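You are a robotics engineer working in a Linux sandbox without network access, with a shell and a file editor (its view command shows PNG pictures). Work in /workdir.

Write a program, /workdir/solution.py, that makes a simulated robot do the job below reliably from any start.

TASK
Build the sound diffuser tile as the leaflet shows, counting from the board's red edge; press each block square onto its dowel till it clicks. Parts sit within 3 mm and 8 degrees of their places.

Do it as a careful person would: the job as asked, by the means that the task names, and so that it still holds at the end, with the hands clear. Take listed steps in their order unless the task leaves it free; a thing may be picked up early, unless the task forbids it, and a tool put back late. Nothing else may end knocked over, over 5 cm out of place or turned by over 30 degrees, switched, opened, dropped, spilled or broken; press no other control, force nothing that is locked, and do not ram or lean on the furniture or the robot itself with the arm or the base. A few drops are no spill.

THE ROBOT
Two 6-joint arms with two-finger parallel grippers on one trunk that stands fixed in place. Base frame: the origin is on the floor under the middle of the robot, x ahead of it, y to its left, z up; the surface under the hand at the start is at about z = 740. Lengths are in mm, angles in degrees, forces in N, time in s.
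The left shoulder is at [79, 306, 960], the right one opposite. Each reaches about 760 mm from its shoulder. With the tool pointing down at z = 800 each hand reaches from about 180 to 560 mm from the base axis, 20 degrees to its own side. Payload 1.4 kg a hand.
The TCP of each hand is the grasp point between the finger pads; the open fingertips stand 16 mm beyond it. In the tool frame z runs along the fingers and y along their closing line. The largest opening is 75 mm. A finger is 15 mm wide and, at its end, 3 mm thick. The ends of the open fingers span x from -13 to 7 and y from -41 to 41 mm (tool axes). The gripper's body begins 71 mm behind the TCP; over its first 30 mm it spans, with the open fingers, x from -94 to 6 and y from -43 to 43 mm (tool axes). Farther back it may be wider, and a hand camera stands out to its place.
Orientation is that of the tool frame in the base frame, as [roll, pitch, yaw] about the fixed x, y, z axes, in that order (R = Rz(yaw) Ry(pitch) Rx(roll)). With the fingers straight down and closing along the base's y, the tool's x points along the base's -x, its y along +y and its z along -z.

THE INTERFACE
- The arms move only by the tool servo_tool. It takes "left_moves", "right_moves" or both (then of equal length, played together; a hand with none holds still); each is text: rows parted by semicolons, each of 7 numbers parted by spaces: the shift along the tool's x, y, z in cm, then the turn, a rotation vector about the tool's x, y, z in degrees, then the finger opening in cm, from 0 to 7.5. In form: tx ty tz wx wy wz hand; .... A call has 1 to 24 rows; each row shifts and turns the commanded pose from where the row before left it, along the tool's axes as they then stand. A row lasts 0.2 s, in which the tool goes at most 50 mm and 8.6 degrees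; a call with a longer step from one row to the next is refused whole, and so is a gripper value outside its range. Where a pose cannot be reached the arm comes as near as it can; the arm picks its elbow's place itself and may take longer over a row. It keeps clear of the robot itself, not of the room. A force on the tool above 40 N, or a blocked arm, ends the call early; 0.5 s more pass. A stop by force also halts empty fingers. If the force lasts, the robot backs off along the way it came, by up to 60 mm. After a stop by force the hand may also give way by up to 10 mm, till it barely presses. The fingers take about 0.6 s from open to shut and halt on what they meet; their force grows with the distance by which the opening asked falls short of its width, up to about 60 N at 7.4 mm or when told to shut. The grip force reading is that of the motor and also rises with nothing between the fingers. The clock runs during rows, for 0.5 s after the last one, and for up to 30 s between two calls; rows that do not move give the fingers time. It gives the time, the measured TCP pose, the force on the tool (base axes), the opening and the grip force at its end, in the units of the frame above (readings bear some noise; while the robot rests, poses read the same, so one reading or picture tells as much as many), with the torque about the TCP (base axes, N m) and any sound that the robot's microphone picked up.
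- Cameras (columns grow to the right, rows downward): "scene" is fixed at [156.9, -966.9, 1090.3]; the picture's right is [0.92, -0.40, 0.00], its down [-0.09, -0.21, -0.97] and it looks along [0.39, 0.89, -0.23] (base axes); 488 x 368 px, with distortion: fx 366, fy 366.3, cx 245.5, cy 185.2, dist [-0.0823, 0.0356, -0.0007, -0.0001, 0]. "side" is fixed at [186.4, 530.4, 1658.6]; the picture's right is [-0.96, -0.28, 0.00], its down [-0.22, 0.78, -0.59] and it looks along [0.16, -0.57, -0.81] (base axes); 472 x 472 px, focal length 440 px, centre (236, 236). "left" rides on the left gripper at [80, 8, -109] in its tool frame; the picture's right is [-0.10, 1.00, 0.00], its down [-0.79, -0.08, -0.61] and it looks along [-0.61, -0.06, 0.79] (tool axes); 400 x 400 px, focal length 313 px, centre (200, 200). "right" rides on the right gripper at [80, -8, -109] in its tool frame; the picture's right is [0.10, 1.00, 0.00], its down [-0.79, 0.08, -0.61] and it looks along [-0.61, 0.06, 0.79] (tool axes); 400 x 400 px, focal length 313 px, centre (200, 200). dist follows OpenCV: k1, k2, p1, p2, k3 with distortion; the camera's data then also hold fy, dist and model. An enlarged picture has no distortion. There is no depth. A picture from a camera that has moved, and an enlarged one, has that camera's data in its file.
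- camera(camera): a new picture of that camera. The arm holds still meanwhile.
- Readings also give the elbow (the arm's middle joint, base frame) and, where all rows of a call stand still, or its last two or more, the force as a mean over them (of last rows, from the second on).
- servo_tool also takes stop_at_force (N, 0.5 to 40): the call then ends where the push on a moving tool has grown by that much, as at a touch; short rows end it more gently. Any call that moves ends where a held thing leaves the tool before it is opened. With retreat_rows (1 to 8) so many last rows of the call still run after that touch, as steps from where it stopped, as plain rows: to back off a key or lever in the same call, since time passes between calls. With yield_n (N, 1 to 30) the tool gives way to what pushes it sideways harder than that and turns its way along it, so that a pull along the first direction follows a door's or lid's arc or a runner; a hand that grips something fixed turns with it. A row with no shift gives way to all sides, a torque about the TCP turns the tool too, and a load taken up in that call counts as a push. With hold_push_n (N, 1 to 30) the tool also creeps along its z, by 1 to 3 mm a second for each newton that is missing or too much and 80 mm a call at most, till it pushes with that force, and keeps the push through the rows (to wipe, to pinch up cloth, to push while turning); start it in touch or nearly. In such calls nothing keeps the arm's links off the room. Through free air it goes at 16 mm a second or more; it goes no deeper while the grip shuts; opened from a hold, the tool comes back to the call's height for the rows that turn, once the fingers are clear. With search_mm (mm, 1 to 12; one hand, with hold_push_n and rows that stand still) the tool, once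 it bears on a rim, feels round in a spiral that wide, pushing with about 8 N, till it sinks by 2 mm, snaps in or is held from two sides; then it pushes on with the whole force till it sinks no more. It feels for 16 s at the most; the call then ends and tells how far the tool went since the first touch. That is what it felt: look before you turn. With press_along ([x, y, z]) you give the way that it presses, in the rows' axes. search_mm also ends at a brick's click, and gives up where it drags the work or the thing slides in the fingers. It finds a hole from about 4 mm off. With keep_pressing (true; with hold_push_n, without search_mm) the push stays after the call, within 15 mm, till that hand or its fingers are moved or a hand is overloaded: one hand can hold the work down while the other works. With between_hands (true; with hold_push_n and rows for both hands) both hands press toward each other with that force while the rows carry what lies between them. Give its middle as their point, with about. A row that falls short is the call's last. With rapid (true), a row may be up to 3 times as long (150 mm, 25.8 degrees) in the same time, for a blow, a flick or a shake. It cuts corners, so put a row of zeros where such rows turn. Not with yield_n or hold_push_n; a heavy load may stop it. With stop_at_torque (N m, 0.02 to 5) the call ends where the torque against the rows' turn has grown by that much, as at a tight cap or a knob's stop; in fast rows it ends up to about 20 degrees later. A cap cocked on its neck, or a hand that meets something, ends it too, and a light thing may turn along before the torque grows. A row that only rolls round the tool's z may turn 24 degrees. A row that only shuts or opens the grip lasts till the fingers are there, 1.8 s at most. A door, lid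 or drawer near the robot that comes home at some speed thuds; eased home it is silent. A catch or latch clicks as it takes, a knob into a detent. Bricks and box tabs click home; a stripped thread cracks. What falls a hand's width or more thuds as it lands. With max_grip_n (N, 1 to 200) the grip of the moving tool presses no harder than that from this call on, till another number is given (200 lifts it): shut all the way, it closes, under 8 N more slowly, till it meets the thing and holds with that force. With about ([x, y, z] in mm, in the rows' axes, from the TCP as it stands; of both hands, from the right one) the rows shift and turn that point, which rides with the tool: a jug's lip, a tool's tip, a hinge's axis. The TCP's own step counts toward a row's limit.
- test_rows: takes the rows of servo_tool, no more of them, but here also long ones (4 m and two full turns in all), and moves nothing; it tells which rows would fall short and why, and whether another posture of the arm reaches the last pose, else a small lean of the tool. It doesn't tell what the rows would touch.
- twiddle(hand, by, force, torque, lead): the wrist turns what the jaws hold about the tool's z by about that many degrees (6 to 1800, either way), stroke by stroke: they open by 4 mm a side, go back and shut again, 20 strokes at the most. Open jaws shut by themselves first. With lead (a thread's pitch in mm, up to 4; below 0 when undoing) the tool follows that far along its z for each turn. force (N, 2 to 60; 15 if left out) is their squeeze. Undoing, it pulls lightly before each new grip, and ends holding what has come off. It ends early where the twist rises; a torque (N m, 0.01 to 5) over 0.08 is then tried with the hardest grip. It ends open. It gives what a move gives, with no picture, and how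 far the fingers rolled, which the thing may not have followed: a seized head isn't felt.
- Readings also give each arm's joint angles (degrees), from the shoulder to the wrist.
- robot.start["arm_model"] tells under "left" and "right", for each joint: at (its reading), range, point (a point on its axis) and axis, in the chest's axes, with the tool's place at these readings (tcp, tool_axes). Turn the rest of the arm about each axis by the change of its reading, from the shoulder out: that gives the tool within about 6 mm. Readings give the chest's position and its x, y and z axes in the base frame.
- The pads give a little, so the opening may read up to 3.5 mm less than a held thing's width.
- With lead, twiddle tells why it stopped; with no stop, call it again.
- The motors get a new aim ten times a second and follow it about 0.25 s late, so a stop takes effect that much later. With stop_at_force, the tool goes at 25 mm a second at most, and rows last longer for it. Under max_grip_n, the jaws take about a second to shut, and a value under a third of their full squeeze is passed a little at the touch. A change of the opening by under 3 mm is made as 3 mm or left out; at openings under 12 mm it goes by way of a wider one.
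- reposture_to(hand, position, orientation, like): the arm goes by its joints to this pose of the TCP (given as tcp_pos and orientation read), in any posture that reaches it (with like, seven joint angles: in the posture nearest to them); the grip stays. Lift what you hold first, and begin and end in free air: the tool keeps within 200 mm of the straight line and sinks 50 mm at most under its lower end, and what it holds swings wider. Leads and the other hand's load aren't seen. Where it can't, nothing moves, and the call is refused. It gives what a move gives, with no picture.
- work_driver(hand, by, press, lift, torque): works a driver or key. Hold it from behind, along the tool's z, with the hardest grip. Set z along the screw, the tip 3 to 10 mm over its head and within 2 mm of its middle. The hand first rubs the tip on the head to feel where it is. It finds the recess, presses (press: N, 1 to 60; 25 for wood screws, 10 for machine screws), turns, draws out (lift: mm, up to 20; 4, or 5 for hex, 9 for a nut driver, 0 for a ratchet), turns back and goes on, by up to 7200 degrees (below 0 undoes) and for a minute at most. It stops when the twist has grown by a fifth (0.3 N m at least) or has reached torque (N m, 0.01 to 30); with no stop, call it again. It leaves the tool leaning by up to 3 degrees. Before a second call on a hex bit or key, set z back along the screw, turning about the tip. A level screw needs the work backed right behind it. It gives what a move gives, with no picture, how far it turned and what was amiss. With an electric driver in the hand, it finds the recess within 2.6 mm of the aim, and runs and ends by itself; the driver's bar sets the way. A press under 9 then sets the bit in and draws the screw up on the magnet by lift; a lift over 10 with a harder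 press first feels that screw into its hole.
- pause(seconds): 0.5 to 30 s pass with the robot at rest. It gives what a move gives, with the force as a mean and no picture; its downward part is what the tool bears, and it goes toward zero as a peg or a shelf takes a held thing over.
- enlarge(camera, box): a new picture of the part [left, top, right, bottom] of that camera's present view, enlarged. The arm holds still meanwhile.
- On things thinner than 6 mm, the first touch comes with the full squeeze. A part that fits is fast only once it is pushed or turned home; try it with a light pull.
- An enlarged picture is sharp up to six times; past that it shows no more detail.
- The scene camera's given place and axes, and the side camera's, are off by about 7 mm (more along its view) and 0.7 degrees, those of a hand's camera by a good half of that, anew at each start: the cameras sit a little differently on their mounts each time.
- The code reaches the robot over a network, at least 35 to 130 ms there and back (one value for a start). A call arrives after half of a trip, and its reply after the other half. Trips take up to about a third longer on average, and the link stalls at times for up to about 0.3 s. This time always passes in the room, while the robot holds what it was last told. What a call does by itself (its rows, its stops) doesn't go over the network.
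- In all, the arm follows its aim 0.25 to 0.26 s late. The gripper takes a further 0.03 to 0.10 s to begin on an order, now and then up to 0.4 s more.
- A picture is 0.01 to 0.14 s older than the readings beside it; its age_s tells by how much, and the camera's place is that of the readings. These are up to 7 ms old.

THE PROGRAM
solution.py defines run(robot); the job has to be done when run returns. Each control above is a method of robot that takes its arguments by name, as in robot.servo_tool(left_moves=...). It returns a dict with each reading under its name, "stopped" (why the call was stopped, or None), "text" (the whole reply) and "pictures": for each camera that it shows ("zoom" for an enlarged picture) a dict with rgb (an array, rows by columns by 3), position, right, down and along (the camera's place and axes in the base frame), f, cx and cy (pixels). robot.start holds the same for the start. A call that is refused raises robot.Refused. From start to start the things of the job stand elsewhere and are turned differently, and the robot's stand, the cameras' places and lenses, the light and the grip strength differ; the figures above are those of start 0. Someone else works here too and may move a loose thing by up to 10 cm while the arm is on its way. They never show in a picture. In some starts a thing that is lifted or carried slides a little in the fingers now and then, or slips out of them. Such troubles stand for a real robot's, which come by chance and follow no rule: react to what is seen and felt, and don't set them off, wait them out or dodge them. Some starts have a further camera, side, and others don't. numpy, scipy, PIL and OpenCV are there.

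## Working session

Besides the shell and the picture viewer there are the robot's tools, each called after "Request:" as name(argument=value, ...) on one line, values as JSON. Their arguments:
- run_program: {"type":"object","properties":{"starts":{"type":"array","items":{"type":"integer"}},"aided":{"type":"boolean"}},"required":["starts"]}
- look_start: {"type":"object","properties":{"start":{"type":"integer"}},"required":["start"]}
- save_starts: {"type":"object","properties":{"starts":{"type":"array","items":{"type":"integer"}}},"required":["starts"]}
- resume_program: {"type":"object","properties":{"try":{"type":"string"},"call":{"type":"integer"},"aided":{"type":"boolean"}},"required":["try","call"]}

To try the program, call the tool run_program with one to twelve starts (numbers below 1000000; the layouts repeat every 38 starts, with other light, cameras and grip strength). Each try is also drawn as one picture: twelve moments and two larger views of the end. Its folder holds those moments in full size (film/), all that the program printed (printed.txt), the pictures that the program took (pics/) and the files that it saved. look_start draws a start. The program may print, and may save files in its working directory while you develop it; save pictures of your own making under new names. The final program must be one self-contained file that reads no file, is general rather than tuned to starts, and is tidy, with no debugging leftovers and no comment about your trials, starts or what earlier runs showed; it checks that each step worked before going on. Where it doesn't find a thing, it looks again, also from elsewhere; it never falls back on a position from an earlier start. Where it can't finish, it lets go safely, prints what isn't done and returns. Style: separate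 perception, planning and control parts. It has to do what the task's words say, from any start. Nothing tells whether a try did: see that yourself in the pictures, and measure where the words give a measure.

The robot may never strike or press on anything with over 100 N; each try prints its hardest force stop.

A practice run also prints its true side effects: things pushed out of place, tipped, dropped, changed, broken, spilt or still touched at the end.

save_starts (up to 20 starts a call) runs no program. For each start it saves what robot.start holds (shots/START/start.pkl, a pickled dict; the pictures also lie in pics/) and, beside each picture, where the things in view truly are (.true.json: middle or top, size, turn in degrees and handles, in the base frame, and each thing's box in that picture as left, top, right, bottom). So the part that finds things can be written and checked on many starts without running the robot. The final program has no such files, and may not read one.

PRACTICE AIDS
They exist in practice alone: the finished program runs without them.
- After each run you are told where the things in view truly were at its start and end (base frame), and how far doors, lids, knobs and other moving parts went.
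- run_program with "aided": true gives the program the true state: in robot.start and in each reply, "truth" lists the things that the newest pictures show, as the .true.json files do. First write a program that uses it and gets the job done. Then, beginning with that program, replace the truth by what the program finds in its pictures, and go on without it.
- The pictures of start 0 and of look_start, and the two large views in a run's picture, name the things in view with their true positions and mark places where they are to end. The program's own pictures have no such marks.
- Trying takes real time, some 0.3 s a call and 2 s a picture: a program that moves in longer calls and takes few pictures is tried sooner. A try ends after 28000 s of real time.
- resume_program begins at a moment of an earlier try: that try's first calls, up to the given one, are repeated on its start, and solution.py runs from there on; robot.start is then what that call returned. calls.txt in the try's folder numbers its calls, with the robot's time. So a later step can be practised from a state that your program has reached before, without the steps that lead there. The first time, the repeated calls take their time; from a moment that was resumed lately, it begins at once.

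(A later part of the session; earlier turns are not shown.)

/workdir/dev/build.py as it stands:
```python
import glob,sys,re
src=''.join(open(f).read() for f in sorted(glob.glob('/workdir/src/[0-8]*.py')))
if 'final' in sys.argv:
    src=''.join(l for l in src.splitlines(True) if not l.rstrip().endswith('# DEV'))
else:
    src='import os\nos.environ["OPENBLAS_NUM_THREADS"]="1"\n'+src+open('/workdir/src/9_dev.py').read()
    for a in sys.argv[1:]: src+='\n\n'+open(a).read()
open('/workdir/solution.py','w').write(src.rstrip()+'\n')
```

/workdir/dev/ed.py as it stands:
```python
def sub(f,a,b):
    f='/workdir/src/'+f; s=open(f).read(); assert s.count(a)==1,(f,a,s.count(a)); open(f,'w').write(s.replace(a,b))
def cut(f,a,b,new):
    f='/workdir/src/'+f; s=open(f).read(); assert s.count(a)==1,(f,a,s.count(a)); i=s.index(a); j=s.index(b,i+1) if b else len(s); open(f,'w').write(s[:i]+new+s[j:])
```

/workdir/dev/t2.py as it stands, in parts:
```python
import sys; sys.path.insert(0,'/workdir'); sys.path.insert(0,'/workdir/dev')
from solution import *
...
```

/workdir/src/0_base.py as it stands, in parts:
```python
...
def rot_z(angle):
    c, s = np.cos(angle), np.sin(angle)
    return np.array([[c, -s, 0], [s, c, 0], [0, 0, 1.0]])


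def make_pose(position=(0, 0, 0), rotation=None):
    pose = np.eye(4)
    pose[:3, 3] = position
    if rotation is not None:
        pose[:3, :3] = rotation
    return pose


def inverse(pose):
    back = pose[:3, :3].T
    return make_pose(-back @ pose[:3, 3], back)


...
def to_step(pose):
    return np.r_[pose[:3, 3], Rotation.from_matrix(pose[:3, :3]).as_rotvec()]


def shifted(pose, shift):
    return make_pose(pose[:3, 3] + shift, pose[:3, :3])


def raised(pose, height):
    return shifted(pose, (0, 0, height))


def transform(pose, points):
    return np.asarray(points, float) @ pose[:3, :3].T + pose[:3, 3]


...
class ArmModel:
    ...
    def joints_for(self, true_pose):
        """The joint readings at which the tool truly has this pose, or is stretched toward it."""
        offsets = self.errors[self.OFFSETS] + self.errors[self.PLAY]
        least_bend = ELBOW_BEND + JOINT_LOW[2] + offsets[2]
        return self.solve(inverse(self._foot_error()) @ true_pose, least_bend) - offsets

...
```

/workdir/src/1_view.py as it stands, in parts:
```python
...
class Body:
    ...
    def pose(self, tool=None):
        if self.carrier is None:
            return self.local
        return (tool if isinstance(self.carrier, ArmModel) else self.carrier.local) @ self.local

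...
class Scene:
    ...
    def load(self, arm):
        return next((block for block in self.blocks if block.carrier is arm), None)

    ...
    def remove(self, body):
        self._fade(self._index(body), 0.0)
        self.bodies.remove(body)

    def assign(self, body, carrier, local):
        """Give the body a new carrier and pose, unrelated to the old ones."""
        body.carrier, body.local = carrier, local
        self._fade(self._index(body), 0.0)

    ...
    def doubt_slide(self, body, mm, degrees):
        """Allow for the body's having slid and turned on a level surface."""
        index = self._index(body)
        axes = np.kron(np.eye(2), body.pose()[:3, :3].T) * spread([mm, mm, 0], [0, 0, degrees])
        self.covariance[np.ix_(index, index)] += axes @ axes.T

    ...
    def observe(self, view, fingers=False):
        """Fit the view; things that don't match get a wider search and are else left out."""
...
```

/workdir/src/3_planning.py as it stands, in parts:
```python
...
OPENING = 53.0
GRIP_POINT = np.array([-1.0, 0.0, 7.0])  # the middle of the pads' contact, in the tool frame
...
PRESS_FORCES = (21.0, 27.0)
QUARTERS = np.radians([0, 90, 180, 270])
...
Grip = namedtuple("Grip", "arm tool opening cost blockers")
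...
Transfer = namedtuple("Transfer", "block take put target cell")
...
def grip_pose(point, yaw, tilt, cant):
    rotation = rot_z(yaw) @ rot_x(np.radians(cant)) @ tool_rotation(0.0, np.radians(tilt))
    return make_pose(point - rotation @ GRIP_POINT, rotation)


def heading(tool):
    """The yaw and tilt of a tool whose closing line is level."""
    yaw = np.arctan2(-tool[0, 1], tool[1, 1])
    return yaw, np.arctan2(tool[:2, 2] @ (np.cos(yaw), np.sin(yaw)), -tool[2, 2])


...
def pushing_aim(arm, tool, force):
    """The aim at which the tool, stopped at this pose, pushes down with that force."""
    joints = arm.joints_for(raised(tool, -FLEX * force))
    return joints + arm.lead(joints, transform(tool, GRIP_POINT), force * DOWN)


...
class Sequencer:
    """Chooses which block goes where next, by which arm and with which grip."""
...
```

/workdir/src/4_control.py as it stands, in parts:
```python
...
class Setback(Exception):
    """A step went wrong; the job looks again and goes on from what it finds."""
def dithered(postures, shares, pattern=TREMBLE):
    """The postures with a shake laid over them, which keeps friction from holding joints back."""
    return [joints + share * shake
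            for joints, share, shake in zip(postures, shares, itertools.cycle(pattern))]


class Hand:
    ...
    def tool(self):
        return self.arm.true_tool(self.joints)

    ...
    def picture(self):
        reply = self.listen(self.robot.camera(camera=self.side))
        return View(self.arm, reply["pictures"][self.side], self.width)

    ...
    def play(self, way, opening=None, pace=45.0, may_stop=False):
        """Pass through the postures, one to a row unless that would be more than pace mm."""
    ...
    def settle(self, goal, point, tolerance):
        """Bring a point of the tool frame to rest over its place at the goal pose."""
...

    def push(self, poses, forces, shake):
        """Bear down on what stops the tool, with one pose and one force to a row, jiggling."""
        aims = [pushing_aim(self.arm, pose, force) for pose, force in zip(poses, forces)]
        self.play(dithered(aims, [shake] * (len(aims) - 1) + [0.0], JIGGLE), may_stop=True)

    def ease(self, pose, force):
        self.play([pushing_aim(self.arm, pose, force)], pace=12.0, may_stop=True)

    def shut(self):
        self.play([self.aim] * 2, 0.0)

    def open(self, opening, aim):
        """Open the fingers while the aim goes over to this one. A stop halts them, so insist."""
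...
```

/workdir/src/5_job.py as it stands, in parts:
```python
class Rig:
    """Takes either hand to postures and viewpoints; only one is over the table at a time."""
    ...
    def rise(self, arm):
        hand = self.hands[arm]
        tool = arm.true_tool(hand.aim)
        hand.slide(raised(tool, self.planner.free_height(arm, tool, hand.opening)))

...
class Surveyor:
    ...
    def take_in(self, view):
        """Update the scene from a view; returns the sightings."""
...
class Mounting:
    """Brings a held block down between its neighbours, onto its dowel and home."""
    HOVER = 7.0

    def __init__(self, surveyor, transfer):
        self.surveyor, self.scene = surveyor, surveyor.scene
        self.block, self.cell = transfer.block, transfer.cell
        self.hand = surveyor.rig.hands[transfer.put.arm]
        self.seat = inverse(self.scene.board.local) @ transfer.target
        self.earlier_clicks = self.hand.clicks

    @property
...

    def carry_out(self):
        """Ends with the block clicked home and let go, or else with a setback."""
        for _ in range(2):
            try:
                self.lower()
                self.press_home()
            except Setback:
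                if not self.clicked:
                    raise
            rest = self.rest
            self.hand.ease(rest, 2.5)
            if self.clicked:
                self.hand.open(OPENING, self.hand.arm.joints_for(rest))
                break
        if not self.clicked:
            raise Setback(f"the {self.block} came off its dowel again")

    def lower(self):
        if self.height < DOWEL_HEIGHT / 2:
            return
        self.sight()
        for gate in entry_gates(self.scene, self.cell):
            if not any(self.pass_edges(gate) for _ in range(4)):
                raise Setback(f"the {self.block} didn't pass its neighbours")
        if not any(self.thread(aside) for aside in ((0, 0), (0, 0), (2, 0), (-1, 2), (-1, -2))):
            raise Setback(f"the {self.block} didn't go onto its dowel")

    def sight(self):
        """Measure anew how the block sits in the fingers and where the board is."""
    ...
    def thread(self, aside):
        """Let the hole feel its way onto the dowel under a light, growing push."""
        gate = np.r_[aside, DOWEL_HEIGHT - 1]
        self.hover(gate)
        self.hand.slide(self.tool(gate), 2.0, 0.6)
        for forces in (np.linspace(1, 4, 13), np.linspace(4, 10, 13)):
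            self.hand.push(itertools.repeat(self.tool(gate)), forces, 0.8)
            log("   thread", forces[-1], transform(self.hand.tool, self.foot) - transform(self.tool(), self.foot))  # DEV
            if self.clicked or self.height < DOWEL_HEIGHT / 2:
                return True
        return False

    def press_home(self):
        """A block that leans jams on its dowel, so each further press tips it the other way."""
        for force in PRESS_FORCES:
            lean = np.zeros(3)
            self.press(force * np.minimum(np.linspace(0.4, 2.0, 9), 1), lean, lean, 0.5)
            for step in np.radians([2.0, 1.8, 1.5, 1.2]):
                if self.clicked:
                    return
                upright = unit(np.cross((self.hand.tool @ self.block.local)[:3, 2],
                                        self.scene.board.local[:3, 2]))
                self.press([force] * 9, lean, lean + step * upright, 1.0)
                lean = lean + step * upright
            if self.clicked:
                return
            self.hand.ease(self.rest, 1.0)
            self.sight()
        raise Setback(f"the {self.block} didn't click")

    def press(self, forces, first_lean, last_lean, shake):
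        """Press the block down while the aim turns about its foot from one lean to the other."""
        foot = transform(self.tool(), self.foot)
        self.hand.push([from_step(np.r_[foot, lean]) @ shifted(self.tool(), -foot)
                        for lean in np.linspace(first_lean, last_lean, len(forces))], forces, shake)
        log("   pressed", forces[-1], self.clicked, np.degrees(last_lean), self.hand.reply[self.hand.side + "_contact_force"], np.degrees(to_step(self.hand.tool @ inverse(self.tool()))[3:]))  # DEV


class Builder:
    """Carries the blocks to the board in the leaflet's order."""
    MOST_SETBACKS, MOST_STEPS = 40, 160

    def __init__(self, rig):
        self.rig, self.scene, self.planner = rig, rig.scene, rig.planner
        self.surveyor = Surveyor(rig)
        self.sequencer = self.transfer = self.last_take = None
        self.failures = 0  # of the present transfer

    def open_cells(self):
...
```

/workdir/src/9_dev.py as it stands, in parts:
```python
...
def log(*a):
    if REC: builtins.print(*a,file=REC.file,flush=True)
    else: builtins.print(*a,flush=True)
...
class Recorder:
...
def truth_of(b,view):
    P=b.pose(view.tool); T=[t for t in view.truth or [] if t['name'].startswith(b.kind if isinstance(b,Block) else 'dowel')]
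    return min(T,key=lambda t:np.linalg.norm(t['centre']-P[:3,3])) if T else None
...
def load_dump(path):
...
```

```bash
cd /workdir; cat > /tmp/e.py <<'EOF'
import sys; sys.path.insert(0,'/workdir/dev')
from ed import *
cut('5_job.py','    def press_home(self):','class Builder:','''    def press_home(self):
        """A block that leans jams on its dowel, so each further press begins with a new grip."""
        self.press(PRESS_FORCES[0])
        for force, cant in zip(itertools.cycle(PRESS_FORCES), (0.0, 0.0, 1.2, -1.2)):
            if not self.clicked:
                self.regrip(cant)
                self.press(force)
        if not self.clicked:
            raise Setback(f"the {self.block} didn't click")

    def press(self, force):
        self.hand.push(self.tool(), force * np.minimum(np.linspace(0.4, 2.0, 9), 1), 0.5)
        log("   pressed", force, self.clicked, self.hand.reply[self.hand.side + "_contact_force"], np.degrees(to_step(self.hand.tool @ inverse(self.tool()))[3:]))  # DEV

    def let_go(self):
        rest = self.rest
        self.hand.ease(rest, 2.5)
        self.hand.open(OPENING, self.hand.arm.joints_for(rest))

    def regrip(self, cant):
        """Let the block right itself on its dowel, and grip it by its middle, canted by so many degrees."""
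        scene, hand, (yaw, tilt) = self.scene, self.hand, heading(self.tool())
        level = transform(self.tool(), GRIP_POINT)[2]
        self.let_go()
        scene.assign(self.block, scene.board, raised(self.seat, self.CLICK_TRAVEL))
        scene.doubt_slide(self.block, 0.3, 1.5)
        try:
            self.surveyor.take_in(hand.picture())
            middle = np.r_[self.block.pose()[:2, 3], level]
            hand.settle(grip_pose(middle, yaw, np.degrees(tilt), cant), GRIP_POINT, 1.0)
        finally:
            hand.shut()
            scene.assign(self.block, hand.arm, inverse(hand.tool) @ self.block.pose())


''')
sub('5_job.py','    HOVER = 7.0\n','    HOVER, CLICK_TRAVEL = 7.0, 1.0\n')
sub('5_job.py','self.hand.push(itertools.repeat(self.tool(gate)), forces, 0.8)','self.hand.push(self.tool(gate), forces, 0.8)')
sub('4_control.py','''    def push(self, poses, forces, shake):
        """Bear down on what stops the tool, with one pose and one force to a row, jiggling."""
        aims = [pushing_aim(self.arm, pose, force) for pose, force in zip(poses, forces)]''','''    def push(self, pose, forces, shake):
        """Bear down on what stops the tool at this pose, with one force to a row, jiggling."""
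        aims = [pushing_aim(self.arm, pose, force) for force in forces]''')
EOF
python3 /tmp/e.py; grep -n "def assign" -A28 src/1_view.py; grep -n "class Body" -A75 src/1_view.py
```

```text
458:    def assign(self, body, carrier, local):
459-        """Give the body a new carrier and pose, unrelated to the old ones."""
460-        body.carrier, body.local = carrier, local
461-        self._fade(self._index(body), 0.0)
462-
463-    def _fade(self, index, share):
464-        self.covariance[index] *= share
465-        self.covariance[:, index] *= share
466-
467-    def doubt(self, body, deviations):
468-        """Allow for a motion of the body, given along and about its own axes."""
469-        index = self._index(body)
470-        self.covariance[index, index] += deviations ** 2
471-
472-    def doubt_slide(self, body, mm, degrees):
473-        """Allow for the body's having slid and turned on a level surface."""
474-        index = self._index(body)
475-        axes = np.kron(np.eye(2), body.pose()[:3, :3].T) * spread([mm, mm, 0], [0, 0, degrees])
476-        self.covariance[np.ix_(index, index)] += axes @ axes.T
477-
478-    def _renew_play(self, view):
479-        """The joints' play changes from one picture to the next."""
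480-        index, kept = self._index(view.arm)[ArmModel.PLAY], 0.5
481-        self._fade(index, kept)
482-        view.arm.errors[ArmModel.PLAY] *= kept
483-        self.covariance[index, index] += (1 - kept ** 2) * ArmModel.PRIOR[ArmModel.PLAY] ** 2
484-
485-    def snapshot(self):
486-        return (self.covariance.copy(), [(arm, arm.errors.copy()) for arm in self.arms.values()],
143:class Body:
144-    """A box-shaped thing. Its pose is kept relative to its carrier: the board, a hand or none."""
145-    colour = PALE
146-    own_colours = ()
147-    mirroring = GRAZING
148-
149-    def __init__(self, size, local):
150-        self.size, self.local = np.array(size, float), local
151-        self.carrier = None
152-        self.slot = None
153-
154-    def pose(self, tool=None):
155-        if self.carrier is None:
156-            return self.local
157-        return (tool if isinstance(self.carrier, ArmModel) else self.carrier.local) @ self.local
158-
159-    def box_marks(self, view, skip=()):
160-        """The box's edges that face the camera."""
161-        pose, half = self.pose(view.tool), self.size / 2
162-        eye = transform(inverse(pose), view.camera[:3, 3])
163-        faces = [sign * axis for axis in np.eye(3) for sign in (-1, 1)]
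164-        parts = []
165-        for first, second in itertools.combinations(faces, 2):
166-            if first @ second or tuple(first + second) in skip:
167-                continue
168-            middle, reach = (first + second) * half, (1 - abs(first + second)) * half
169-            sight = unit(eye - middle)
170-            low, high = sorted((first @ sight, second @ sight))
171-            if high > 0.03 and not 0 < low < 0.1:
172-                ends = transform(pose, [middle - reach, middle + reach])
173-                form = CREASE if low > 0 else OUTLINE if high > self.mirroring else SHEEN
174-                parts.append(line_marks(view, *ends, pose[:3, :3] @ unit(middle), self.colour, form))
175-        return parts
176-
177-    def marks(self, view):
178-        return self.box_marks(view)
179-
180-
181-class Block(Body):
182-    """A block; its hole is in the face at -z."""
183-
184-    def __init__(self, kind, local):
185-        super().__init__((BLOCK_WIDTH, BLOCK_WIDTH, BLOCK_HEIGHTS[kind]), local)
186-        self.kind, self.colour = kind, COLOURS.index(kind)
187-        self.own_colours = (self.colour,)
188-        self.cell = None
189-        self.tumbled = False  # if so, its hole may prove to be at the other end
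190-        self.detours = 0
191-
192-    @property
193-    def mirroring(self):
194-        """In the hand's shade, the sheen outweighs a dark colour at steeper angles too."""
195-        return 0.6 if self.colour == PURPLE and isinstance(self.carrier, ArmModel) else GRAZING
196-
197-    @property
198-    def upright(self):
199-        """Whether it stands on the table with its hole down."""
200-        return self.local[2, 2] > 0.98 and self.local[2, 3] - self.size[2] / 2 < TABLE_Z + 10
201-
202-    def __repr__(self):
203-        return f"{self.kind} block"
204-
205-
206-class Board(Body):
207-    colour = BEIGE
208-    own_colours = (BEIGE, RED, DOWEL)
209-
210-    def __init__(self, local):
211-        super().__init__(BOARD_SIZE, local)
212-        self.dowels = list(CELLS)
213-
214-    def seat(self, cell, kind):
215-        """The pose of a block that is home on the cell's dowel."""
216-        return self.local @ make_pose(cell_point(cell, BLOCK_HEIGHTS[kind] / 2))
217-
218-    def marks(self, view):
```

```bash
cd /workdir; cat > /tmp/e.py <<'EOF'
import sys; sys.path.insert(0,'/workdir/dev')
from ed import *
cut('5_job.py','''    @property
    def rest(self):''','        self.sight()\n        for gate','''    def carry_out(self):
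        """Ends with the block clicked home and let go, or else with a setback and the block held.

        A block that leans jams on its dowel, so each further press begins with a new grip."""
        try:
            self.lower()
        except Setback:
            if not self.clicked:
                raise
        for force, cant in zip(np.repeat(PRESS_FORCES, (2, 3)), (0.0, 0.0, 1.2, -1.2, 0.0)):
            self.press(force)
            self.let_go()
            if self.clicked:
                return
            self.regrip(cant)
        raise Setback(f"the {self.block} didn't click")

    def lower(self):
''')
cut('5_job.py','    def press_home(self):','    def press(self, force):','')
sub('5_job.py','''        rest = self.rest
        self.hand.ease(rest, 2.5)''','''        rest = raised(self.hand.tool, -self.height)
        self.hand.ease(rest, 2.5)''')
sub('5_job.py','''        """Let the block right itself on its dowel, and grip it by its middle, canted by so many degrees."""''','''        """Grip the block, which has righted itself on its dowel, canted by so many degrees."""''')
sub('5_job.py','''        self.let_go()
        scene.assign(self.block, scene.board, raised''','''        scene.assign(self.block, scene.board, raised''')
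EOF
python3 /tmp/e.py; sed -n '/^class Mounting/,/^class Builder/p' src/5_job.py | head -60
cat > exp/e7.py <<'EOF'
def run(robot):
    robot=Recorder(robot)
    scene,v=load_dump('/workdir/runs/021_start39/dump/068_before.pkl'); scene.observe(v)
    b=Builder(Rig(robot,scene)); arm=scene.arms['right']; block=scene.load(arm); hand=b.rig.hands[arm]; hand.opening=0
    b.sequencer=Sequencer(scene,b.planner)
    seat=scene.board.seat((1,2),'orange'); now=hand.tool@block.local
    target=max((seat@make_pose(rotation=rot_z(t)) for t in QUARTERS),key=lambda t:np.trace(t[:3,:3].T@now[:3,:3]))
    m=Mounting(b.surveyor,Transfer(block,None,Grip(arm,None,0,0,[]),target,(1,2)))
    m.lower=lambda:None
    def report(tag):
        v=hand.picture(); t=truth_of(block,v)
        log(tag,m.clicked,'F',hand.reply['right_contact_force'],'foot',transform(hand.tool,m.foot)-transform(m.tool(),m.foot),'lean',np.degrees((hand.tool@block.local)[:2,2]),'grip in block',transform(inverse(block.local),GRIP_POINT),'truth',t['centre'],t['tilt'])
    p=m.press
    def press(f):
        report('before'); p(f); report('after')
    m.press=press
    try: m.carry_out()
    except Setback as s: log('SETBACK',s)
    report('done')
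    scene.remove(block); b.rig.rise(arm)
EOF
python3 dev/build.py exp/e7.py
```

```text
class Mounting:
    """Brings a held block down between its neighbours, onto its dowel and home."""
    HOVER, CLICK_TRAVEL = 7.0, 1.0

    def __init__(self, surveyor, transfer):
        self.surveyor, self.scene = surveyor, surveyor.scene
        self.block, self.cell = transfer.block, transfer.cell
        self.hand = surveyor.rig.hands[transfer.put.arm]
        self.seat = inverse(self.scene.board.local) @ transfer.target
        self.earlier_clicks = self.hand.clicks

    @property
    def clicked(self):
        return self.hand.clicks > self.earlier_clicks

    def tool(self, shift=(0.0, 0.0, 0.0)):
        """The tool's pose with the block so far from its seat, in the board's axes."""
        return self.scene.board.local @ shifted(self.seat, shift) @ inverse(self.block.local)

    @property
    def foot(self):
        return transform(self.block.local, (0, 0, -self.block.size[2] / 2))

    @property
    def height(self):
        return transform(self.hand.tool, self.foot)[2] - transform(self.tool(), self.foot)[2]

    def carry_out(self):
        """Ends with the block clicked home and let go, or else with a setback and the block held.

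        A block that leans jams on its dowel, so each further press begins with a new grip."""
        try:
            self.lower()
        except Setback:
            if not self.clicked:
                raise
        for force, cant in zip(np.repeat(PRESS_FORCES, (2, 3)), (0.0, 0.0, 1.2, -1.2, 0.0)):
            self.press(force)
            self.let_go()
            if self.clicked:
                return
            self.regrip(cant)
        raise Setback(f"the {self.block} didn't click")

    def lower(self):
        self.sight()
        for gate in entry_gates(self.scene, self.cell):
            if not any(self.pass_edges(gate) for _ in range(4)):
                raise Setback(f"the {self.block} didn't pass its neighbours")
        if not any(self.thread(aside) for aside in ((0, 0), (0, 0), (2, 0), (-1, 2), (-1, -2))):
            raise Setback(f"the {self.block} didn't go onto its dowel")

    def sight(self):
        """Measure anew how the block sits in the fingers and where the board is."""
        held = self.block.local
        self.scene.doubt(self.block, spread(1.0, 1.5))
        self.scene.doubt_slide(self.scene.board, 1.0, 0.4)
        sightings = self.surveyor.take_in(self.hand.picture())
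        tile = tile_sighting(self.scene.board, sightings)
        log("   sight", transform(self.hand.tool, self.foot) - transform(self.tool(), self.foot), "tile %d %.2f" % (tile.marks, tile.edges))  # DEV
```

Request:
resume_program(try="021_start39", call=291, aided=true)

```text
start 39: the program ran to its end; ended at 595 s after 31 calls; force stops 0; side effects: df orange is still touched; picture: runs/026_start39/film.png
truly, at the start (base frame, mm): dowel board middle [372.0, -85.0, 756.0], turned -89.0 degrees; purple block middle [390.0, 205.0, 780.0], turned 153.0 degrees; beige block middle [223.0, -190.0, 755.0], turned 51.0 degrees; grey block middle [304.0, -280.0, 792.0], turned -87.0 degrees; orange block middle [603.0, -356.0, 767.0], turned -127.0 degrees; beige block middle [422.0, -248.0, 755.0], turned -129.0 degrees; grey block middle [369.0, 125.0, 792.0], turned 155.0 degrees; orange block middle [303.0, 61.0, 767.0], turned -20.0 degrees; purple block middle [415.0, -323.0, 780.0], turned 20.0 degrees; orange block middle [219.0, -14.0, 767.0], turned -50.0 degrees; purple block middle [432.0, 69.0, 780.0], turned -13.0 degrees; beige block middle [212.0, -308.0, 755.0], turned 85.0 degrees; grey block middle [442.0, -414.0, 792.0], turned 116.0 degrees; orange block middle [351.0, -360.0, 767.0], turned 164.0 degrees; beige block middle [490.0, 184.0, 755.0], turned 49.0 degrees; grey block middle [225.0, 161.0, 792.0], turned -30.0 degrees
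truly, at the end (base frame, mm): dowel board middle [373.0, -85.0, 756.0], turned -89.0 degrees; purple block middle [390.0, 205.0, 780.0], turned 153.0 degrees; beige block middle [391.0, -24.0, 775.0], turned 91.0 degrees; grey block middle [513.0, -365.0, 792.0], turned -180.0 degrees; orange block middle [603.0, -356.0, 767.0], turned -127.0 degrees; beige block middle [432.0, -64.0, 775.0], turned -89.0 degrees; grey block middle [369.0, 125.0, 792.0], turned 155.0 degrees; orange block middle [434.0, -144.0, 788.0], turned -87.0 degrees; purple block middle [415.0, -323.0, 780.0], turned 20.0 degrees; orange block middle [406.0, -103.0, 869.0], turned -88.0 degrees; purple block middle [432.0, 69.0, 780.0], turned -13.0 degrees; beige block middle [313.0, -106.0, 775.0], turned -89.0 degrees; grey block middle [442.0, -414.0, 792.0], turned 116.0 degrees; orange block middle [352.0, -25.0, 788.0], turned -89.0 degrees; beige block middle [354.0, -145.0, 775.0], turned 1.0 degrees; grey block middle [225.0, 161.0, 792.0], turned -30.0 degrees
```

```bash
cd /workdir; cat runs/026_start39/log.txt | cut -c1-250
```

```text
before False F [1.8, 1.3, 0.3] foot [0.8 0.1 3.4] lean [ 0.2 -0.4] grip in block [-1.5 -0.1 10. ] truth [391.0, -105.0, 792.0] 1
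   pressed 21.0 False [-0.7, 2.2, 21.3] [-0.7 -0.4 -1.1]
after False F [-0.7, 2.2, 21.3] foot [ 0.  -2.  -2.2] lean [-0.4  0.7] grip in block [-1.5 -0.1 10. ] truth [391.0, -105.0, 789.0] 2
   settle 6 [-2.1  0.8  0.4]
before False F [-0.2, 0.1, 0.2] foot [ 0.2 -0.2  1. ] lean [ 0. -0.] grip in block [-2.2 -0.4  9.5] truth [393.0, -105.0, 789.0] 0
   pressed 21.0 True [-0.2, 1.2, 22.4] [-0.3  0.3 -0.7]
after True F [-0.2, 1.2, 22.4] foot [-1.5 -1.6 -1.8] lean [0.3 0.3] grip in block [-2.2 -0.4  9.5] truth [392.0, -105.0, 788.0] 0
!! 19 576.5 None ['heard: pop']
NOTE settle 6 [-4.3  0.2  0.9]
SETBACK the right hand doesn't come to its aim
done False F [-0.4, -0.1, 2.5] foot [ 0.1 -0.2  1. ] lean [ 0. -0.] grip in block [-4.  -1.9  9.5] truth [393.0, -105.0, 789.0] 2
```

```bash
cd /workdir; tail -32 runs/026_start39/calls.txt | cut -c1-260; ls runs/026_start39 runs/026_start39/pics runs/026_start39/dump
```

```text
291 551.5 s servo_tool
292 552.5 s reposture_to
293 553.3 s reposture_to
294 553.4 s camera
295 555.9 s servo_tool
296 556.0 s camera
297 557.8 s servo_tool
298 559.1 s servo_tool
299 559.2 s camera
300 561.2 s servo_tool
301 563.0 s servo_tool
302 564.8 s servo_tool
303 566.6 s servo_tool
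304 568.4 s servo_tool
305 570.2 s servo_tool
306 572.0 s servo_tool
307 572.1 s camera
308 574.5 s servo_tool
309 574.6 s camera
310 576.5 s servo_tool
311 577.9 s servo_tool
312 578.0 s camera
313 580.2 s servo_tool
314 582.0 s servo_tool
315 583.8 s servo_tool
316 585.6 s servo_tool
317 587.4 s servo_tool
318 589.2 s servo_tool
319 591.0 s servo_tool
320 592.8 s servo_tool
321 592.8 s camera
322 594.7 s servo_tool
runs/026_start39:
calls.txt
dump
film
film.png
log.txt
pics
printed.txt
solution.py

runs/026_start39/dump:
001_before.pkl
002_before.pkl

runs/026_start39/pics:
339_right.json
339_right.png
341_right.json
341_right.png
344_right.json
344_right.png
352_right.json
352_right.png
354_right.json
354_right.png
358_right.json
358_right.png
367_right.json
367_right.png
```

```bash
cd /workdir; grep -c pop runs/*/log.txt | grep -v ':0'; grep -h "   settle" runs/021_*/log.txt | awk '{print $2}' | sort | uniq -c; python3 - <<'EOF'
import cv2,glob,numpy as np
f=sorted(glob.glob('/workdir/runs/026_start39/pics/*.png'))
ims=[cv2.imread(x) for x in f]; ims.append(ims[0]*0)
cv2.imwrite('/workdir/view/a.png',np.vstack([np.hstack(ims[:4]),np.hstack(ims[4:])]))
EOF
```

```text
runs/011_start0/log.txt:1
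runs/015_start1/log.txt:1
runs/016_start14/log.txt:1
runs/021_start39/log.txt:1
runs/021_start46/log.txt:1
runs/021_start48/log.txt:1
runs/021_start53/log.txt:1
runs/021_start61/log.txt:1
runs/026_start39/log.txt:1
    223 0
     50 1
     70 2
     35 3
     13 4
      8 5
      2 6
```

View /workdir/view/a.png

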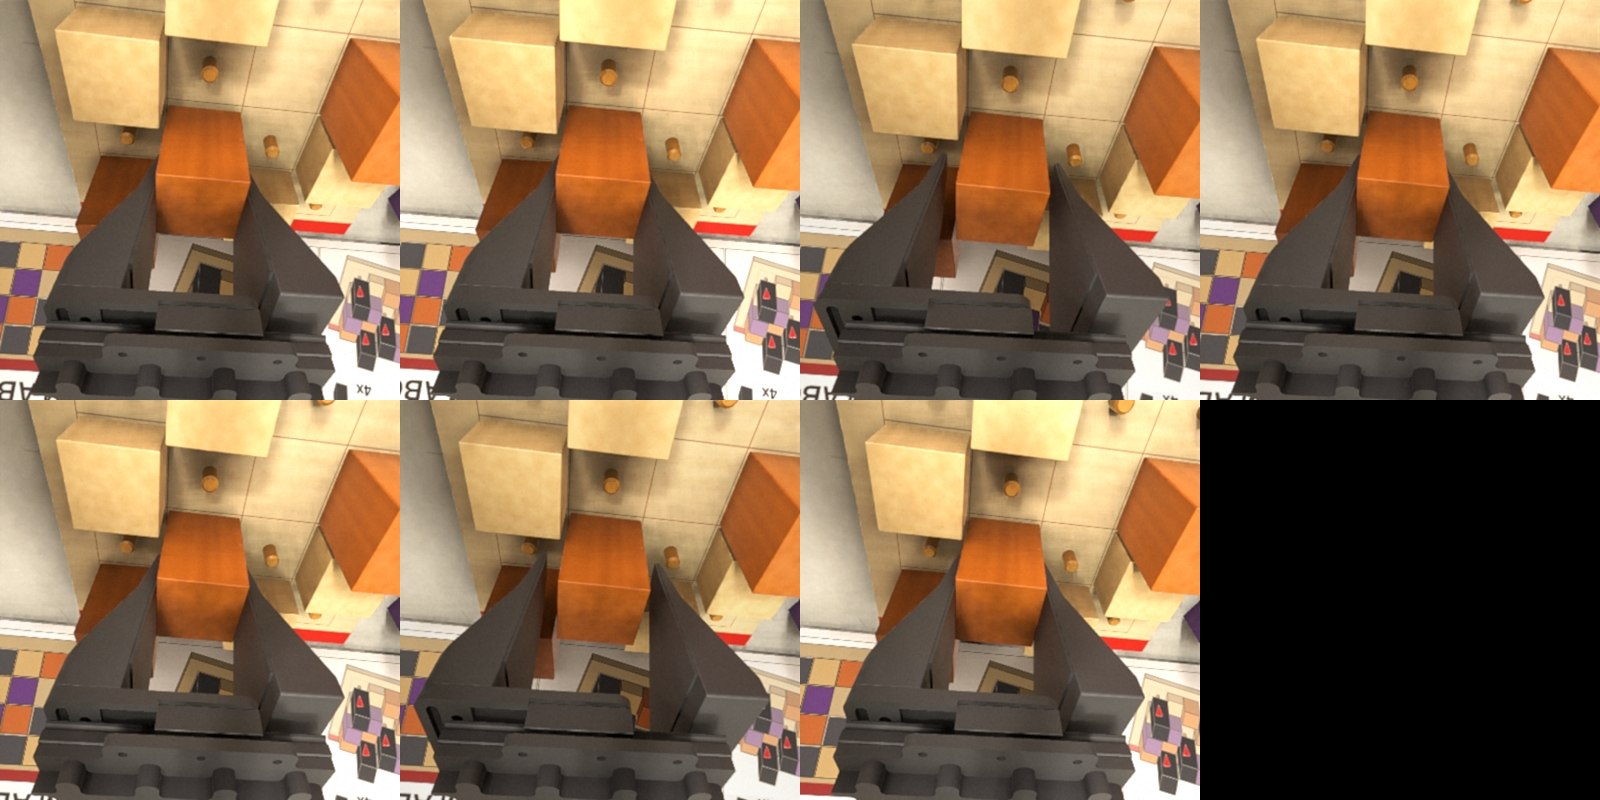

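```bash
cd /workdir; for f in $(grep -l pop runs/0[12]*/log.txt); do echo == $f; grep -B3 -A2 pop $f | cut -c1-220; done; grep -h "TRANSFER" runs/021_start39/log.txt | cut -c1-200
```

```text
== runs/011_start0/log.txt
   pressed 26.0 False [-2.0, -0.7, 24.3] [-0.6 -0.9 -6. ] [ 0.3 -0.   0.1]
   lead [ 0.  10.   4.8 -0.6 -0.4  0.1] gave [-0.07, 0.48, 0.1, 0.06, -0.04, -0.06]
   pressed 31.0 True [-1.0, 0.0, 29.9] [ -2.6  -2.1 -10.1] [0.5 0.6 0.2]
!! 179 334.5 None ['heard: pop']
TRANSFER 337.2 181 orange block [428.4  35.5] right [147.4  22. ] (2, 0) [ 2.7 22. ]
   settle 2 [-1.3 -1.5 -1.6]
== runs/015_start1/log.txt
   pressed 21.0 1 [-1.4, -0.8, 20.5] [ 0.7 -0.   0.2]
   sight [ 0.4 -0.1  0.4] tile 241 0.93
   pressed 24.0 2 [-0.8, -0.8, 24.2] [ 0.6 -0.4  0.5]
!! 104 198.5 None ['heard: pop']
   HOME
TRANSFER 201.7 106 beige block [485.5 181.1] left [-40.6  15. ] (2, 3) [ 0.6 15. ]
== runs/016_start14/log.txt
   pressed 21.0 6 [-0.8, -0.2, 19.6] [ 0.6 -0.2  0.3]
   sight [ 0.6 -0.3  0.7] tile 384 0.97
   pressed 24.0 7 [-5.8, -1.3, 23.8] [ 0.8 -0.2  0.2]
!! 244 450.4 None ['heard: pop, pop']
   sight [-3.1 -1.3 -3.5] tile 376 0.96
   pressed 27.0 7 [-0.4, 2.0, 25.0] [ 0.9  1.1 -0.1]
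== runs/021_start39/log.txt
MOVED 622 1107.9 beige block [236.0, -92.0, 775.0] -92.0 0
MOVED 622 1107.9 orange block [278.0, -13.0, 788.0] -91.0 0
MOVED 622 1107.9 beige block [275.0, -133.0, 775.0] -1.0 0
!! 622 1107.9 None ['heard: pop']
SLID 143 623 [-0.3 -2.5 -0.3] [-5.   1.  -0.6]
   see 143 call 623 BAD Board  [367.8 -90.4 750. ] 8280 0.42 96 0.10 ([296.0, -74.0, 756.0], 0)
== runs/021_start46/log.txt
MOVED 161 318.0 dowel board [299.0, 42.0, 787.0] -55.0 19
MOVED 161 318.0 purple block [405.0, 101.0, 759.0] 125.0 90
MOVED 161 318.0 beige block [341.0, 87.0, 811.0] -55.0 19
!! 161 318.0 None ['heard: pop']
   see 41 call 162 BAD Board  [ 460.5 -115.   750. ] 4383 0.03 116 0.00 ([299.0, 42.0, 787.0], 19)
   see 41 call 162 BAD grey None [316.7 -83.7 792.5] 1242 0.01 12 0.00 ([353.0, -361.0, 792.0], 0)
== runs/021_start48/log.txt
MOVED 507 980.3 grey block [278.0, -74.0, 821.0] -75.0 36
MOVED 507 980.3 orange block [290.0, 44.0, 870.0] -76.0 36
MOVED 507 980.3 beige block [249.0, 41.0, 860.0] 14.0 36
!! 507 980.3 None ['heard: pop']
SLID 111 508 [ 2.5 -0.2 -1.4] [-0.4 -0.5  1.7]
   see 111 call 508 BAD Board  [471.1 -48.  750. ] 2448 0.11 41 0.10 ([278.0, 10.0, 810.0], 36)
== runs/021_start53/log.txt
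MOVED 641 1142.6 orange block [307.0, 69.0, 802.0] 89.0 18
MOVED 641 1142.6 beige block [235.0, 109.0, 765.0] -90.0 18
MOVED 641 1142.6 grey block [223.0, -11.0, 801.0] 179.0 18
!! 641 1142.6 None ['heard: pop']
SLID 129 642 [-1.4 -1.5 -9.5] [-2.3  1.4 -4.6]
   see 129 call 642 BAD Board  [ 451.1 -142.4  750. ] 5373 0.01 85 0.02 ([260.0, 49.0, 753.0], 18)
== runs/021_start61/log.txt
MOVED 658 1246.2 beige block [472.0, -130.0, 35.0] 43.0 0
MOVED 658 1246.2 orange block [413.0, -184.0, 48.0] -139.0 0
MOVED 658 1246.2 beige block [410.0, -240.0, 35.0] -139.0 0
!! 658 1246.2 None ['heard: pop, pop, thud, thud, thud']
   see 126 call 659 BAD Board  [519.8  -4.7 750. ] 4878 0.00 24 0.00 ([441.0, -185.0, 16.0], 0)
   see 126 call 659 BAD grey None [374.2 156.  792.5] 3942 0.09 42 0.02 ([386.0, 230.0, 759.0], 90)
== runs/026_start39/log.txt
before False F [-0.2, 0.1, 0.2] foot [ 0.2 -0.2  1. ] lean [ 0. -0.] grip in block [-2.2 -0.4  9.5] truth [393.0, -105.0, 789.0] 0
   pressed 21.0 True [-0.2, 1.2, 22.4] [-0.3  0.3 -0.7]
after True F [-0.2, 1.2, 22.4] foot [-1.5 -1.6 -1.8] lean [0.3 0.3] grip in block [-2.2 -0.4  9.5] truth [392.0, -105.0, 788.0] 0
!! 19 576.5 None ['heard: pop']
NOTE settle 6 [-4.3  0.2  0.9]
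SETBACK the right hand doesn't come to its aim
TRANSFER 82.7 57 beige block [ 416.9 -251.7] right [50.2 15. ] (0, 1) [90.5 15. ]
TRANSFER 142.3 78 beige block [ 218.8 -192.7] right [50.4  0. ] (1, 0) [90.5  0. ]
TRANSFER 194.4 107 beige block [488.2 180.2] left [-40.9  22. ] (2, 3) [-89.7  22. ]
TRANSFER 236.0 128 grey block [ 299.6 -283.5] right [92.4 15. ] [ 507. -368.] [-0. 15.]
TRANSFER 274.9 146 beige block [ 207.  -311.1] right [ -5.6 -20. ] [ 227. -308.] [ 90. -20.]
TRANSFER 303.6 161 beige block [ 227.6 -312.8] right [-90.6   8. ] (3, 2) [90.4  8. ]
TRANSFER 357.8 188 orange block [299.9  57.5] right [159.  15.] (0, 3) [90.3 15. ]
TRANSFER 447.4 233 orange block [ 345.5 -364.2] right [-106.    8.] (2, 0) [0.4 8. ]
TRANSFER 501.0 262 orange block [215.1 -17.2] right [38.9  8. ] (1, 2) [90.4  8. ]
TRANSFER 720.0 403 grey block [ 507.9 -370.8] right [91.9 15. ] [217. -18.] [-0. 15.]
TRANSFER 751.6 419 orange block [ 598.2 -361.9] right [53.2 45. ] (3, 1) [91.3 45. ]
TRANSFER 766.2 428 orange block [ 598.2 -361.7] right [53.2 50. ] [ 557. -368.] [60. 50.]
TRANSFER 789.2 444 grey block [ 436. -418.] right [25.7 15. ] [ 217. -198.] [-0. 15.]
TRANSFER 818.4 459 orange block [ 541.4 -346.2] right [50.2 28. ] (3, 1) [91.3 28. ]
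TRANSFER 872.0 489 orange block [ 225.4 -317. ] right [80.  8.] (1, 2) [91.2  8. ]
TRANSFER 932.5 524 purple block [387.7 201.5] left [-118.8   15. ] (0, 0) [-88.8  15. ]
TRANSFER 987.9 552 purple block [ 409.3 -326.9] right [19.7  8. ] (1, 3) [1.5 8. ]
TRANSFER 1037.4 581 purple block [428.8  64.9] left [-13.5  28. ] (2, 2) [ 1.3 28. ]
TRANSFER 1191.6 678 purple block [477.2 182. ] left [-90.5  22. ] (2, 2) [-1.5 22. ]
```

```bash
cd /workdir; cat > exp/e9.py <<'EOF'
def run(robot):
    robot=Recorder(robot)
    scene,v=load_dump('/workdir/runs/021_start39/dump/068_before.pkl'); scene.observe(v)
    b=Builder(Rig(robot,scene)); arm=scene.arms['right']; block=scene.load(arm); hand=b.rig.hands[arm]; hand.opening=0
    b.sequencer=Sequencer(scene,b.planner)
    seat=scene.board.seat((1,2),'orange'); now=hand.tool@block.local
    target=max((seat@make_pose(rotation=rot_z(t)) for t in QUARTERS),key=lambda t:np.trace(t[:3,:3].T@now[:3,:3]))
    m=Mounting(b.surveyor,Transfer(block,None,Grip(arm,None,0,0,[]),target,(1,2)))
    log('joints',np.degrees(hand.joints),'heading',np.degrees(heading(hand.tool)))
    def report(tag,pic=False):
        t=None
        if pic: v=hand.picture(); t=truth_of(block,v); t=(t['centre'],t['tilt'])
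        log(tag,m.clicked,'F',hand.reply['right_contact_force'],hand.reply['right_ft_torque'],'foot',transform(hand.tool,m.foot)-transform(m.tool(),m.foot),'rot',np.degrees(to_step(hand.tool@inverse(m.tool()))[3:]),'lag',np.degrees(hand.aim-hand.joints),t)
    def settle(goal,point,tolerance):
        correction=np.zeros(3)
        for attempt in range(4):
            miss = transform(hand.tool, point) - transform(goal, point)
            log('  miss',miss,'lag',np.round(np.degrees(hand.aim-hand.joints),2).tolist(),hand.reply['right_contact_force'])
            correction -= (0.4 if attempt else 0.25) * miss
            joints = arm.joints_for(shifted(goal, correction))
            hand.play(dithered([joints] * 6, (1.0, 0.85, 0.65, 0.45, 0.2, 0.0)))
    hand.settle=settle
    def click():
        for i in range(3):
            if m.clicked: break
            m.let_go(); m.regrip(0); m.press(21)
        report('pressed',True)
        for f in (16,11,6,2):
            hand.push(m.tool(),[f+2.5,f,f],0.3); report('ease %d'%f)
    m.press(21)
    for d in ((-1,0,0),(0,-1,0),(0,0,1)):
        click()
        for s in (2,4,6,9,12):
            if not m.clicked: break
            hand.push(shifted(m.tool(),np.array(d)*s),[1,1],0.0); report((d,s))
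        report('end',True)
        hand.push(m.tool(),[1,1,1],0.5)
    m.let_go()
    scene.remove(block); b.rig.rise(arm)
EOF
python3 dev/build.py exp/e9.py
```

```text
(no output)
```

Request:
resume_program(try="021_start39", call=291, aided=true)

```text
start 39: the program ran to its end; ended at 617 s after 55 calls; force stops 0; side effects: none; picture: runs/027_start39/film.png
truly, at the start (base frame, mm): dowel board middle [372.0, -85.0, 756.0], turned -89.0 degrees; purple block middle [390.0, 205.0, 780.0], turned 153.0 degrees; beige block middle [223.0, -190.0, 755.0], turned 51.0 degrees; grey block middle [304.0, -280.0, 792.0], turned -87.0 degrees; orange block middle [603.0, -356.0, 767.0], turned -127.0 degrees; beige block middle [422.0, -248.0, 755.0], turned -129.0 degrees; grey block middle [369.0, 125.0, 792.0], turned 155.0 degrees; orange block middle [303.0, 61.0, 767.0], turned -20.0 degrees; purple block middle [415.0, -323.0, 780.0], turned 20.0 degrees; orange block middle [219.0, -14.0, 767.0], turned -50.0 degrees; purple block middle [432.0, 69.0, 780.0], turned -13.0 degrees; beige block middle [212.0, -308.0, 755.0], turned 85.0 degrees; grey block middle [442.0, -414.0, 792.0], turned 116.0 degrees; orange block middle [351.0, -360.0, 767.0], turned 164.0 degrees; beige block middle [490.0, 184.0, 755.0], turned 49.0 degrees; grey block middle [225.0, 161.0, 792.0], turned -30.0 degrees
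truly, at the end (base frame, mm): dowel board middle [372.0, -85.0, 756.0], turned -89.0 degrees; purple block middle [390.0, 205.0, 780.0], turned 153.0 degrees; beige block middle [391.0, -25.0, 775.0], turned 91.0 degrees; grey block middle [513.0, -365.0, 792.0], turned -180.0 degrees; orange block middle [603.0, -356.0, 767.0], turned -127.0 degrees; beige block middle [432.0, -64.0, 775.0], turned -89.0 degrees; grey block middle [369.0, 125.0, 792.0], turned 155.0 degrees; orange block middle [433.0, -144.0, 788.0], turned -87.0 degrees; purple block middle [415.0, -323.0, 780.0], turned 20.0 degrees; orange block middle [393.0, -105.0, 788.0], turned -89.0 degrees; purple block middle [432.0, 69.0, 780.0], turned -13.0 degrees; beige block middle [313.0, -106.0, 775.0], turned -89.0 degrees; grey block middle [442.0, -414.0, 792.0], turned 116.0 degrees; orange block middle [351.0, -26.0, 788.0], turned -89.0 degrees; beige block middle [353.0, -146.0, 775.0], turned 1.0 degrees; grey block middle [225.0, 161.0, 792.0], turned -30.0 degrees
```

```bash
cd /workdir; cat runs/027_start39/log.txt | sed 's/  */ /g' | cut -c1-220
```

```text
joints [ 28.3 35.8 7.6 -49.6 -2.1 -29.1] heading [0.7 8.6]
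 pressed 21 False [-0.3, 1.3, 21.3] [-0.7 -0.2 -1.1]
 miss [-3.8 0. -0.4] lag [-0.13, -0.03, -0.1, -0.14, -0.13, 0.25] [-5.9, -2.7, 0.4]
 miss [-2.1 0.3 1.2] lag [-0.05, 0.13, 0.04, -0.72, -0.45, -0.01] [4.3, 3.1, -0.1]
 miss [-3. -0.6 0.1] lag [-0.03, 0.08, -0.06, -0.97, -0.55, -0.01] [-0.6, 0.5, 1.3]
 miss [-3.1 -0.6 0.2] lag [-0.07, -0.05, 0.18, -1.52, -0.57, 0.05] [-3.5, -2.9, 0.6]
 pressed 21 True [-2.7, -1.0, 21.4] [-0.3 0. -0.5]
pressed True F [-2.7, -1.0, 21.4] [-0.42, -0.65, -0.19] foot [-1.5 -1.2 -2.2] rot [-0.3 0. -0.5] lag [-0. 5.8 2.8 -1.5 -0.6 0.6] ([392.0, -105.0, 788.0], 0)
ease 16 True F [-5.9, -2.0, 14.5] [0.13, -0.99, -0.22] foot [-1.4 -0.6 -2. ] rot [-0.3 0. -0.6] lag [-0.1 4.4 2.2 -1.2 -0.4 0.7] None
ease 11 True F [-0.2, 0.9, 11.7] [-0.36, -0.27, -0.02] foot [-1. -0.5 -1.4] rot [-0.2 -0.1 -0.8] lag [-0.1 3.1 1.3 -0.7 -0.2 0.9] None
!! 16 573.5 None ['heard: pop']
ease 6 False F [0.4, 1.4, 6.8] [-0.16, -0.34, -0.11] foot [-1.1 -0.2 -0.9] rot [-0.2 -0.1 -0.6] lag [-0.1 1.8 0.6 -0.3 0. 0.8] None
ease 2 False F [-3.9, -1.4, -0.5] [-0.05, -0.31, -0.21] foot [-0.8 -0.2 -0.4] rot [-0. -0.1 -0.7] lag [-0. 0.7 -0.1 0.1 0.1 0.7] None
end False F [-3.9, -1.4, -0.5] [-0.05, -0.31, -0.21] foot [-0.8 -0.2 -0.4] rot [-0. -0.1 -0.7] lag [-0. 0.7 -0.1 0.1 0.1 0.7] ([392.0, -105.0, 788.0], 0)
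 miss [-4.8 -0.2 -1.3] lag [-0.04, -0.13, -0.03, -0.02, -0.08, 0.25] [0.6, -0.1, -0.2]
 miss [-4.2 0.2 0.8] lag [-0.2, 0.2, -0.27, -0.77, -0.44, 0.05] [2.4, 0.6, 0.2]
 miss [-3.5 -0.9 1.3] lag [-0.11, 0.37, -0.37, -1.08, -0.43, 0.27] [3.2, 2.3, 0.2]
 miss [-3.9 -1.2 0.6] lag [-0.08, 0.41, -0.51, -1.33, -0.62, 0.15] [-2.9, -0.8, 0.5]
 pressed 21 True [2.5, 2.5, 22.4] [-0.2 -0.1 -0.1]
pressed True F [2.5, 2.5, 22.4] [-0.18, 0.06, -0.01] foot [-1.1 -1.3 -1. ] rot [-0.2 -0.1 -0.1] lag [ 0. 6.1 2.7 -2.4 -1.1 0.1] ([393.0, -105.0, 788.0], 0)
ease 16 True F [-0.8, -0.2, 17.2] [0.14, -0.38, 0.05] foot [-1.3 0. -0.5] rot [-0.2 0.1 0. ] lag [-0.1 4.5 2.4 -2.2 -0.9 0.1] None
ease 11 True F [1.6, 0.6, 10.7] [0.05, -0.37, -0.02] foot [-1.3 0.8 0.1] rot [-0.1 0.1 0.1] lag [-0.2 3.1 1.7 -1.6 -0.7 0.1] None
ease 6 True F [2.3, 1.8, 6.7] [-0.26, 0.15, 0.1] foot [-0.8 0.2 0.7] rot [ 0.1 -0.1 0. ] lag [-0. 2. 0.6 -0.6 -0.4 0. ] None
ease 2 True F [3.8, 2.2, 2.9] [-0.06, 0.03, -0.03] foot [-0.5 0.7 1.2] rot [ 0.1 -0.2 0. ] lag [-0.1 0.9 -0. -0.1 -0.1 0.1] None
((0, -1, 0), 2) True F [0.6, 1.0, 0.1] [-0.06, -0.03, -0.05] foot [-0.5 -0.1 1. ] rot [ 0.1 -0.1 -0.1] lag [-0.2 0.4 0.2 -0.2 -0.1 0.3] None
((0, -1, 0), 4) True F [-0.8, 1.2, 1.5] [-0.03, -0.06, -0.07] foot [-0.4 -0.3 1. ] rot [ 0.1 -0.1 -0.2] lag [-0.5 0.3 0.5 -0.3 -0.1 0.6] None
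((0, -1, 0), 6) True F [1.1, 2.4, 1.1] [-0.28, 0.1, 0.02] foot [-0.2 -0.5 1. ] rot [ 0.2 -0.2 -0.2] lag [-0.6 0.2 0.6 -0.2 -0.1 0.8] None
((0, -1, 0), 9) True F [5.7, 7.3, 0.2] [-0.6, 0.24, -0.15] foot [ 0. -1.2 1.4] rot [ 0.3 -0.4 -0.3] lag [-0.9 0.2 0.6 -0.1 -0.1 1.2] None
((0, -1, 0), 12) True F [1.8, 4.9, 1.6] [-0.59, 0.13, -0.02] foot [ 0. -1.4 1.2] rot [ 0.5 -0.5 -0.2] lag [-1.2 0.2 0.7 0. -0.2 1.5] None
end True F [1.8, 4.9, 1.6] [-0.59, 0.13, -0.02] foot [ 0. -1.4 1.2] rot [ 0.5 -0.5 -0.2] lag [-1.2 0.2 0.7 0. -0.2 1.5] ([393.0, -105.0, 788.0], 0)
pressed True F [-0.9, 0.3, 0.1] [0.22, -0.43, -0.01] foot [-0.6 0.7 1.3] rot [ 0.3 -0.1 -0.2] lag [ 0. 0.7 -0.2 0.1 -0.3 0.2] ([393.0, -105.0, 788.0], 0)
ease 16 True F [-0.8, 0.2, 16.5] [0.01, -0.2, -0.09] foot [-1.1 -0.5 -0.4] rot [ 0. -0. -0.2] lag [ 0. 4.7 2. -1.9 -1. 0.2] None
ease 11 True F [-2.9, -0.6, 11.7] [0.02, -0.24, -0.14] foot [-0.9 -0.4 0. ] rot [ 0.2 -0. -0.3] lag [ 0.1 3.4 1.2 -1.1 -0.9 0.2] None
ease 6 True F [4.0, 2.7, 6.6] [-0.12, 0.23, -0.08] foot [-0.8 0.8 0.7] rot [ 0.3 -0.1 -0.2] lag [-0. 2. 0.5 -0.5 -0.6 0.2] None
ease 2 True F [-3.9, -2.6, 2.2] [0.08, -0.1, -0.02] foot [-1.2 1.1 0.7] rot [ 0.1 -0. -0.1] lag [-0.2 0.8 0.1 -0.2 -0.2 0.2] None
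((0, 0, 1), 2) True F [0.1, -0.3, -0.3] [0.1, -0.01, -0.03] foot [-0.8 0.9 1. ] rot [ 0.2 -0. -0.2] lag [-0.1 0.3 -0.2 0.3 -0.2 0.2] None
((0, 0, 1), 4) True F [0.3, 0.2, -1.3] [0.1, -0.03, -0.06] foot [-0.7 0.7 1.2] rot [ 0.2 -0. -0.2] lag [-0. 0.1 -0.3 0.6 -0.2 0.2] None
((0, 0, 1), 6) True F [-0.2, -0.1, -2.0] [0.12, 0.02, -0.06] foot [-1.2 0.7 1.3] rot [ 0.2 -0. -0.2] lag [-0.1 0. -0.6 1. -0.2 0.3] None
((0, 0, 1), 9) True F [-0.1, 1.1, -3.3] [0.13, 0.01, 0.0] foot [-1.5 0.4 1.4] rot [ 0.2 0.1 -0.2] lag [-0. -0.3 -0.8 1.4 -0.3 0.2] None
((0, 0, 1), 12) True F [-2.8, -0.8, -5.3] [0.12, -0.04, -0.01] foot [-1.8 -0.1 1.6] rot [ 0.1 0.2 -0.2] lag [-0. -0.6 -1. 1.8 -0.2 0.2] None
end True F [-2.8, -0.8, -5.3] [0.12, -0.04, -0.01] foot [-1.8 -0.1 1.6] rot [ 0.1 0.2 -0.2] lag [-0. -0.6 -1. 1.8 -0.2 0.2] ([393.0, -105.0, 788.0], 0)
```

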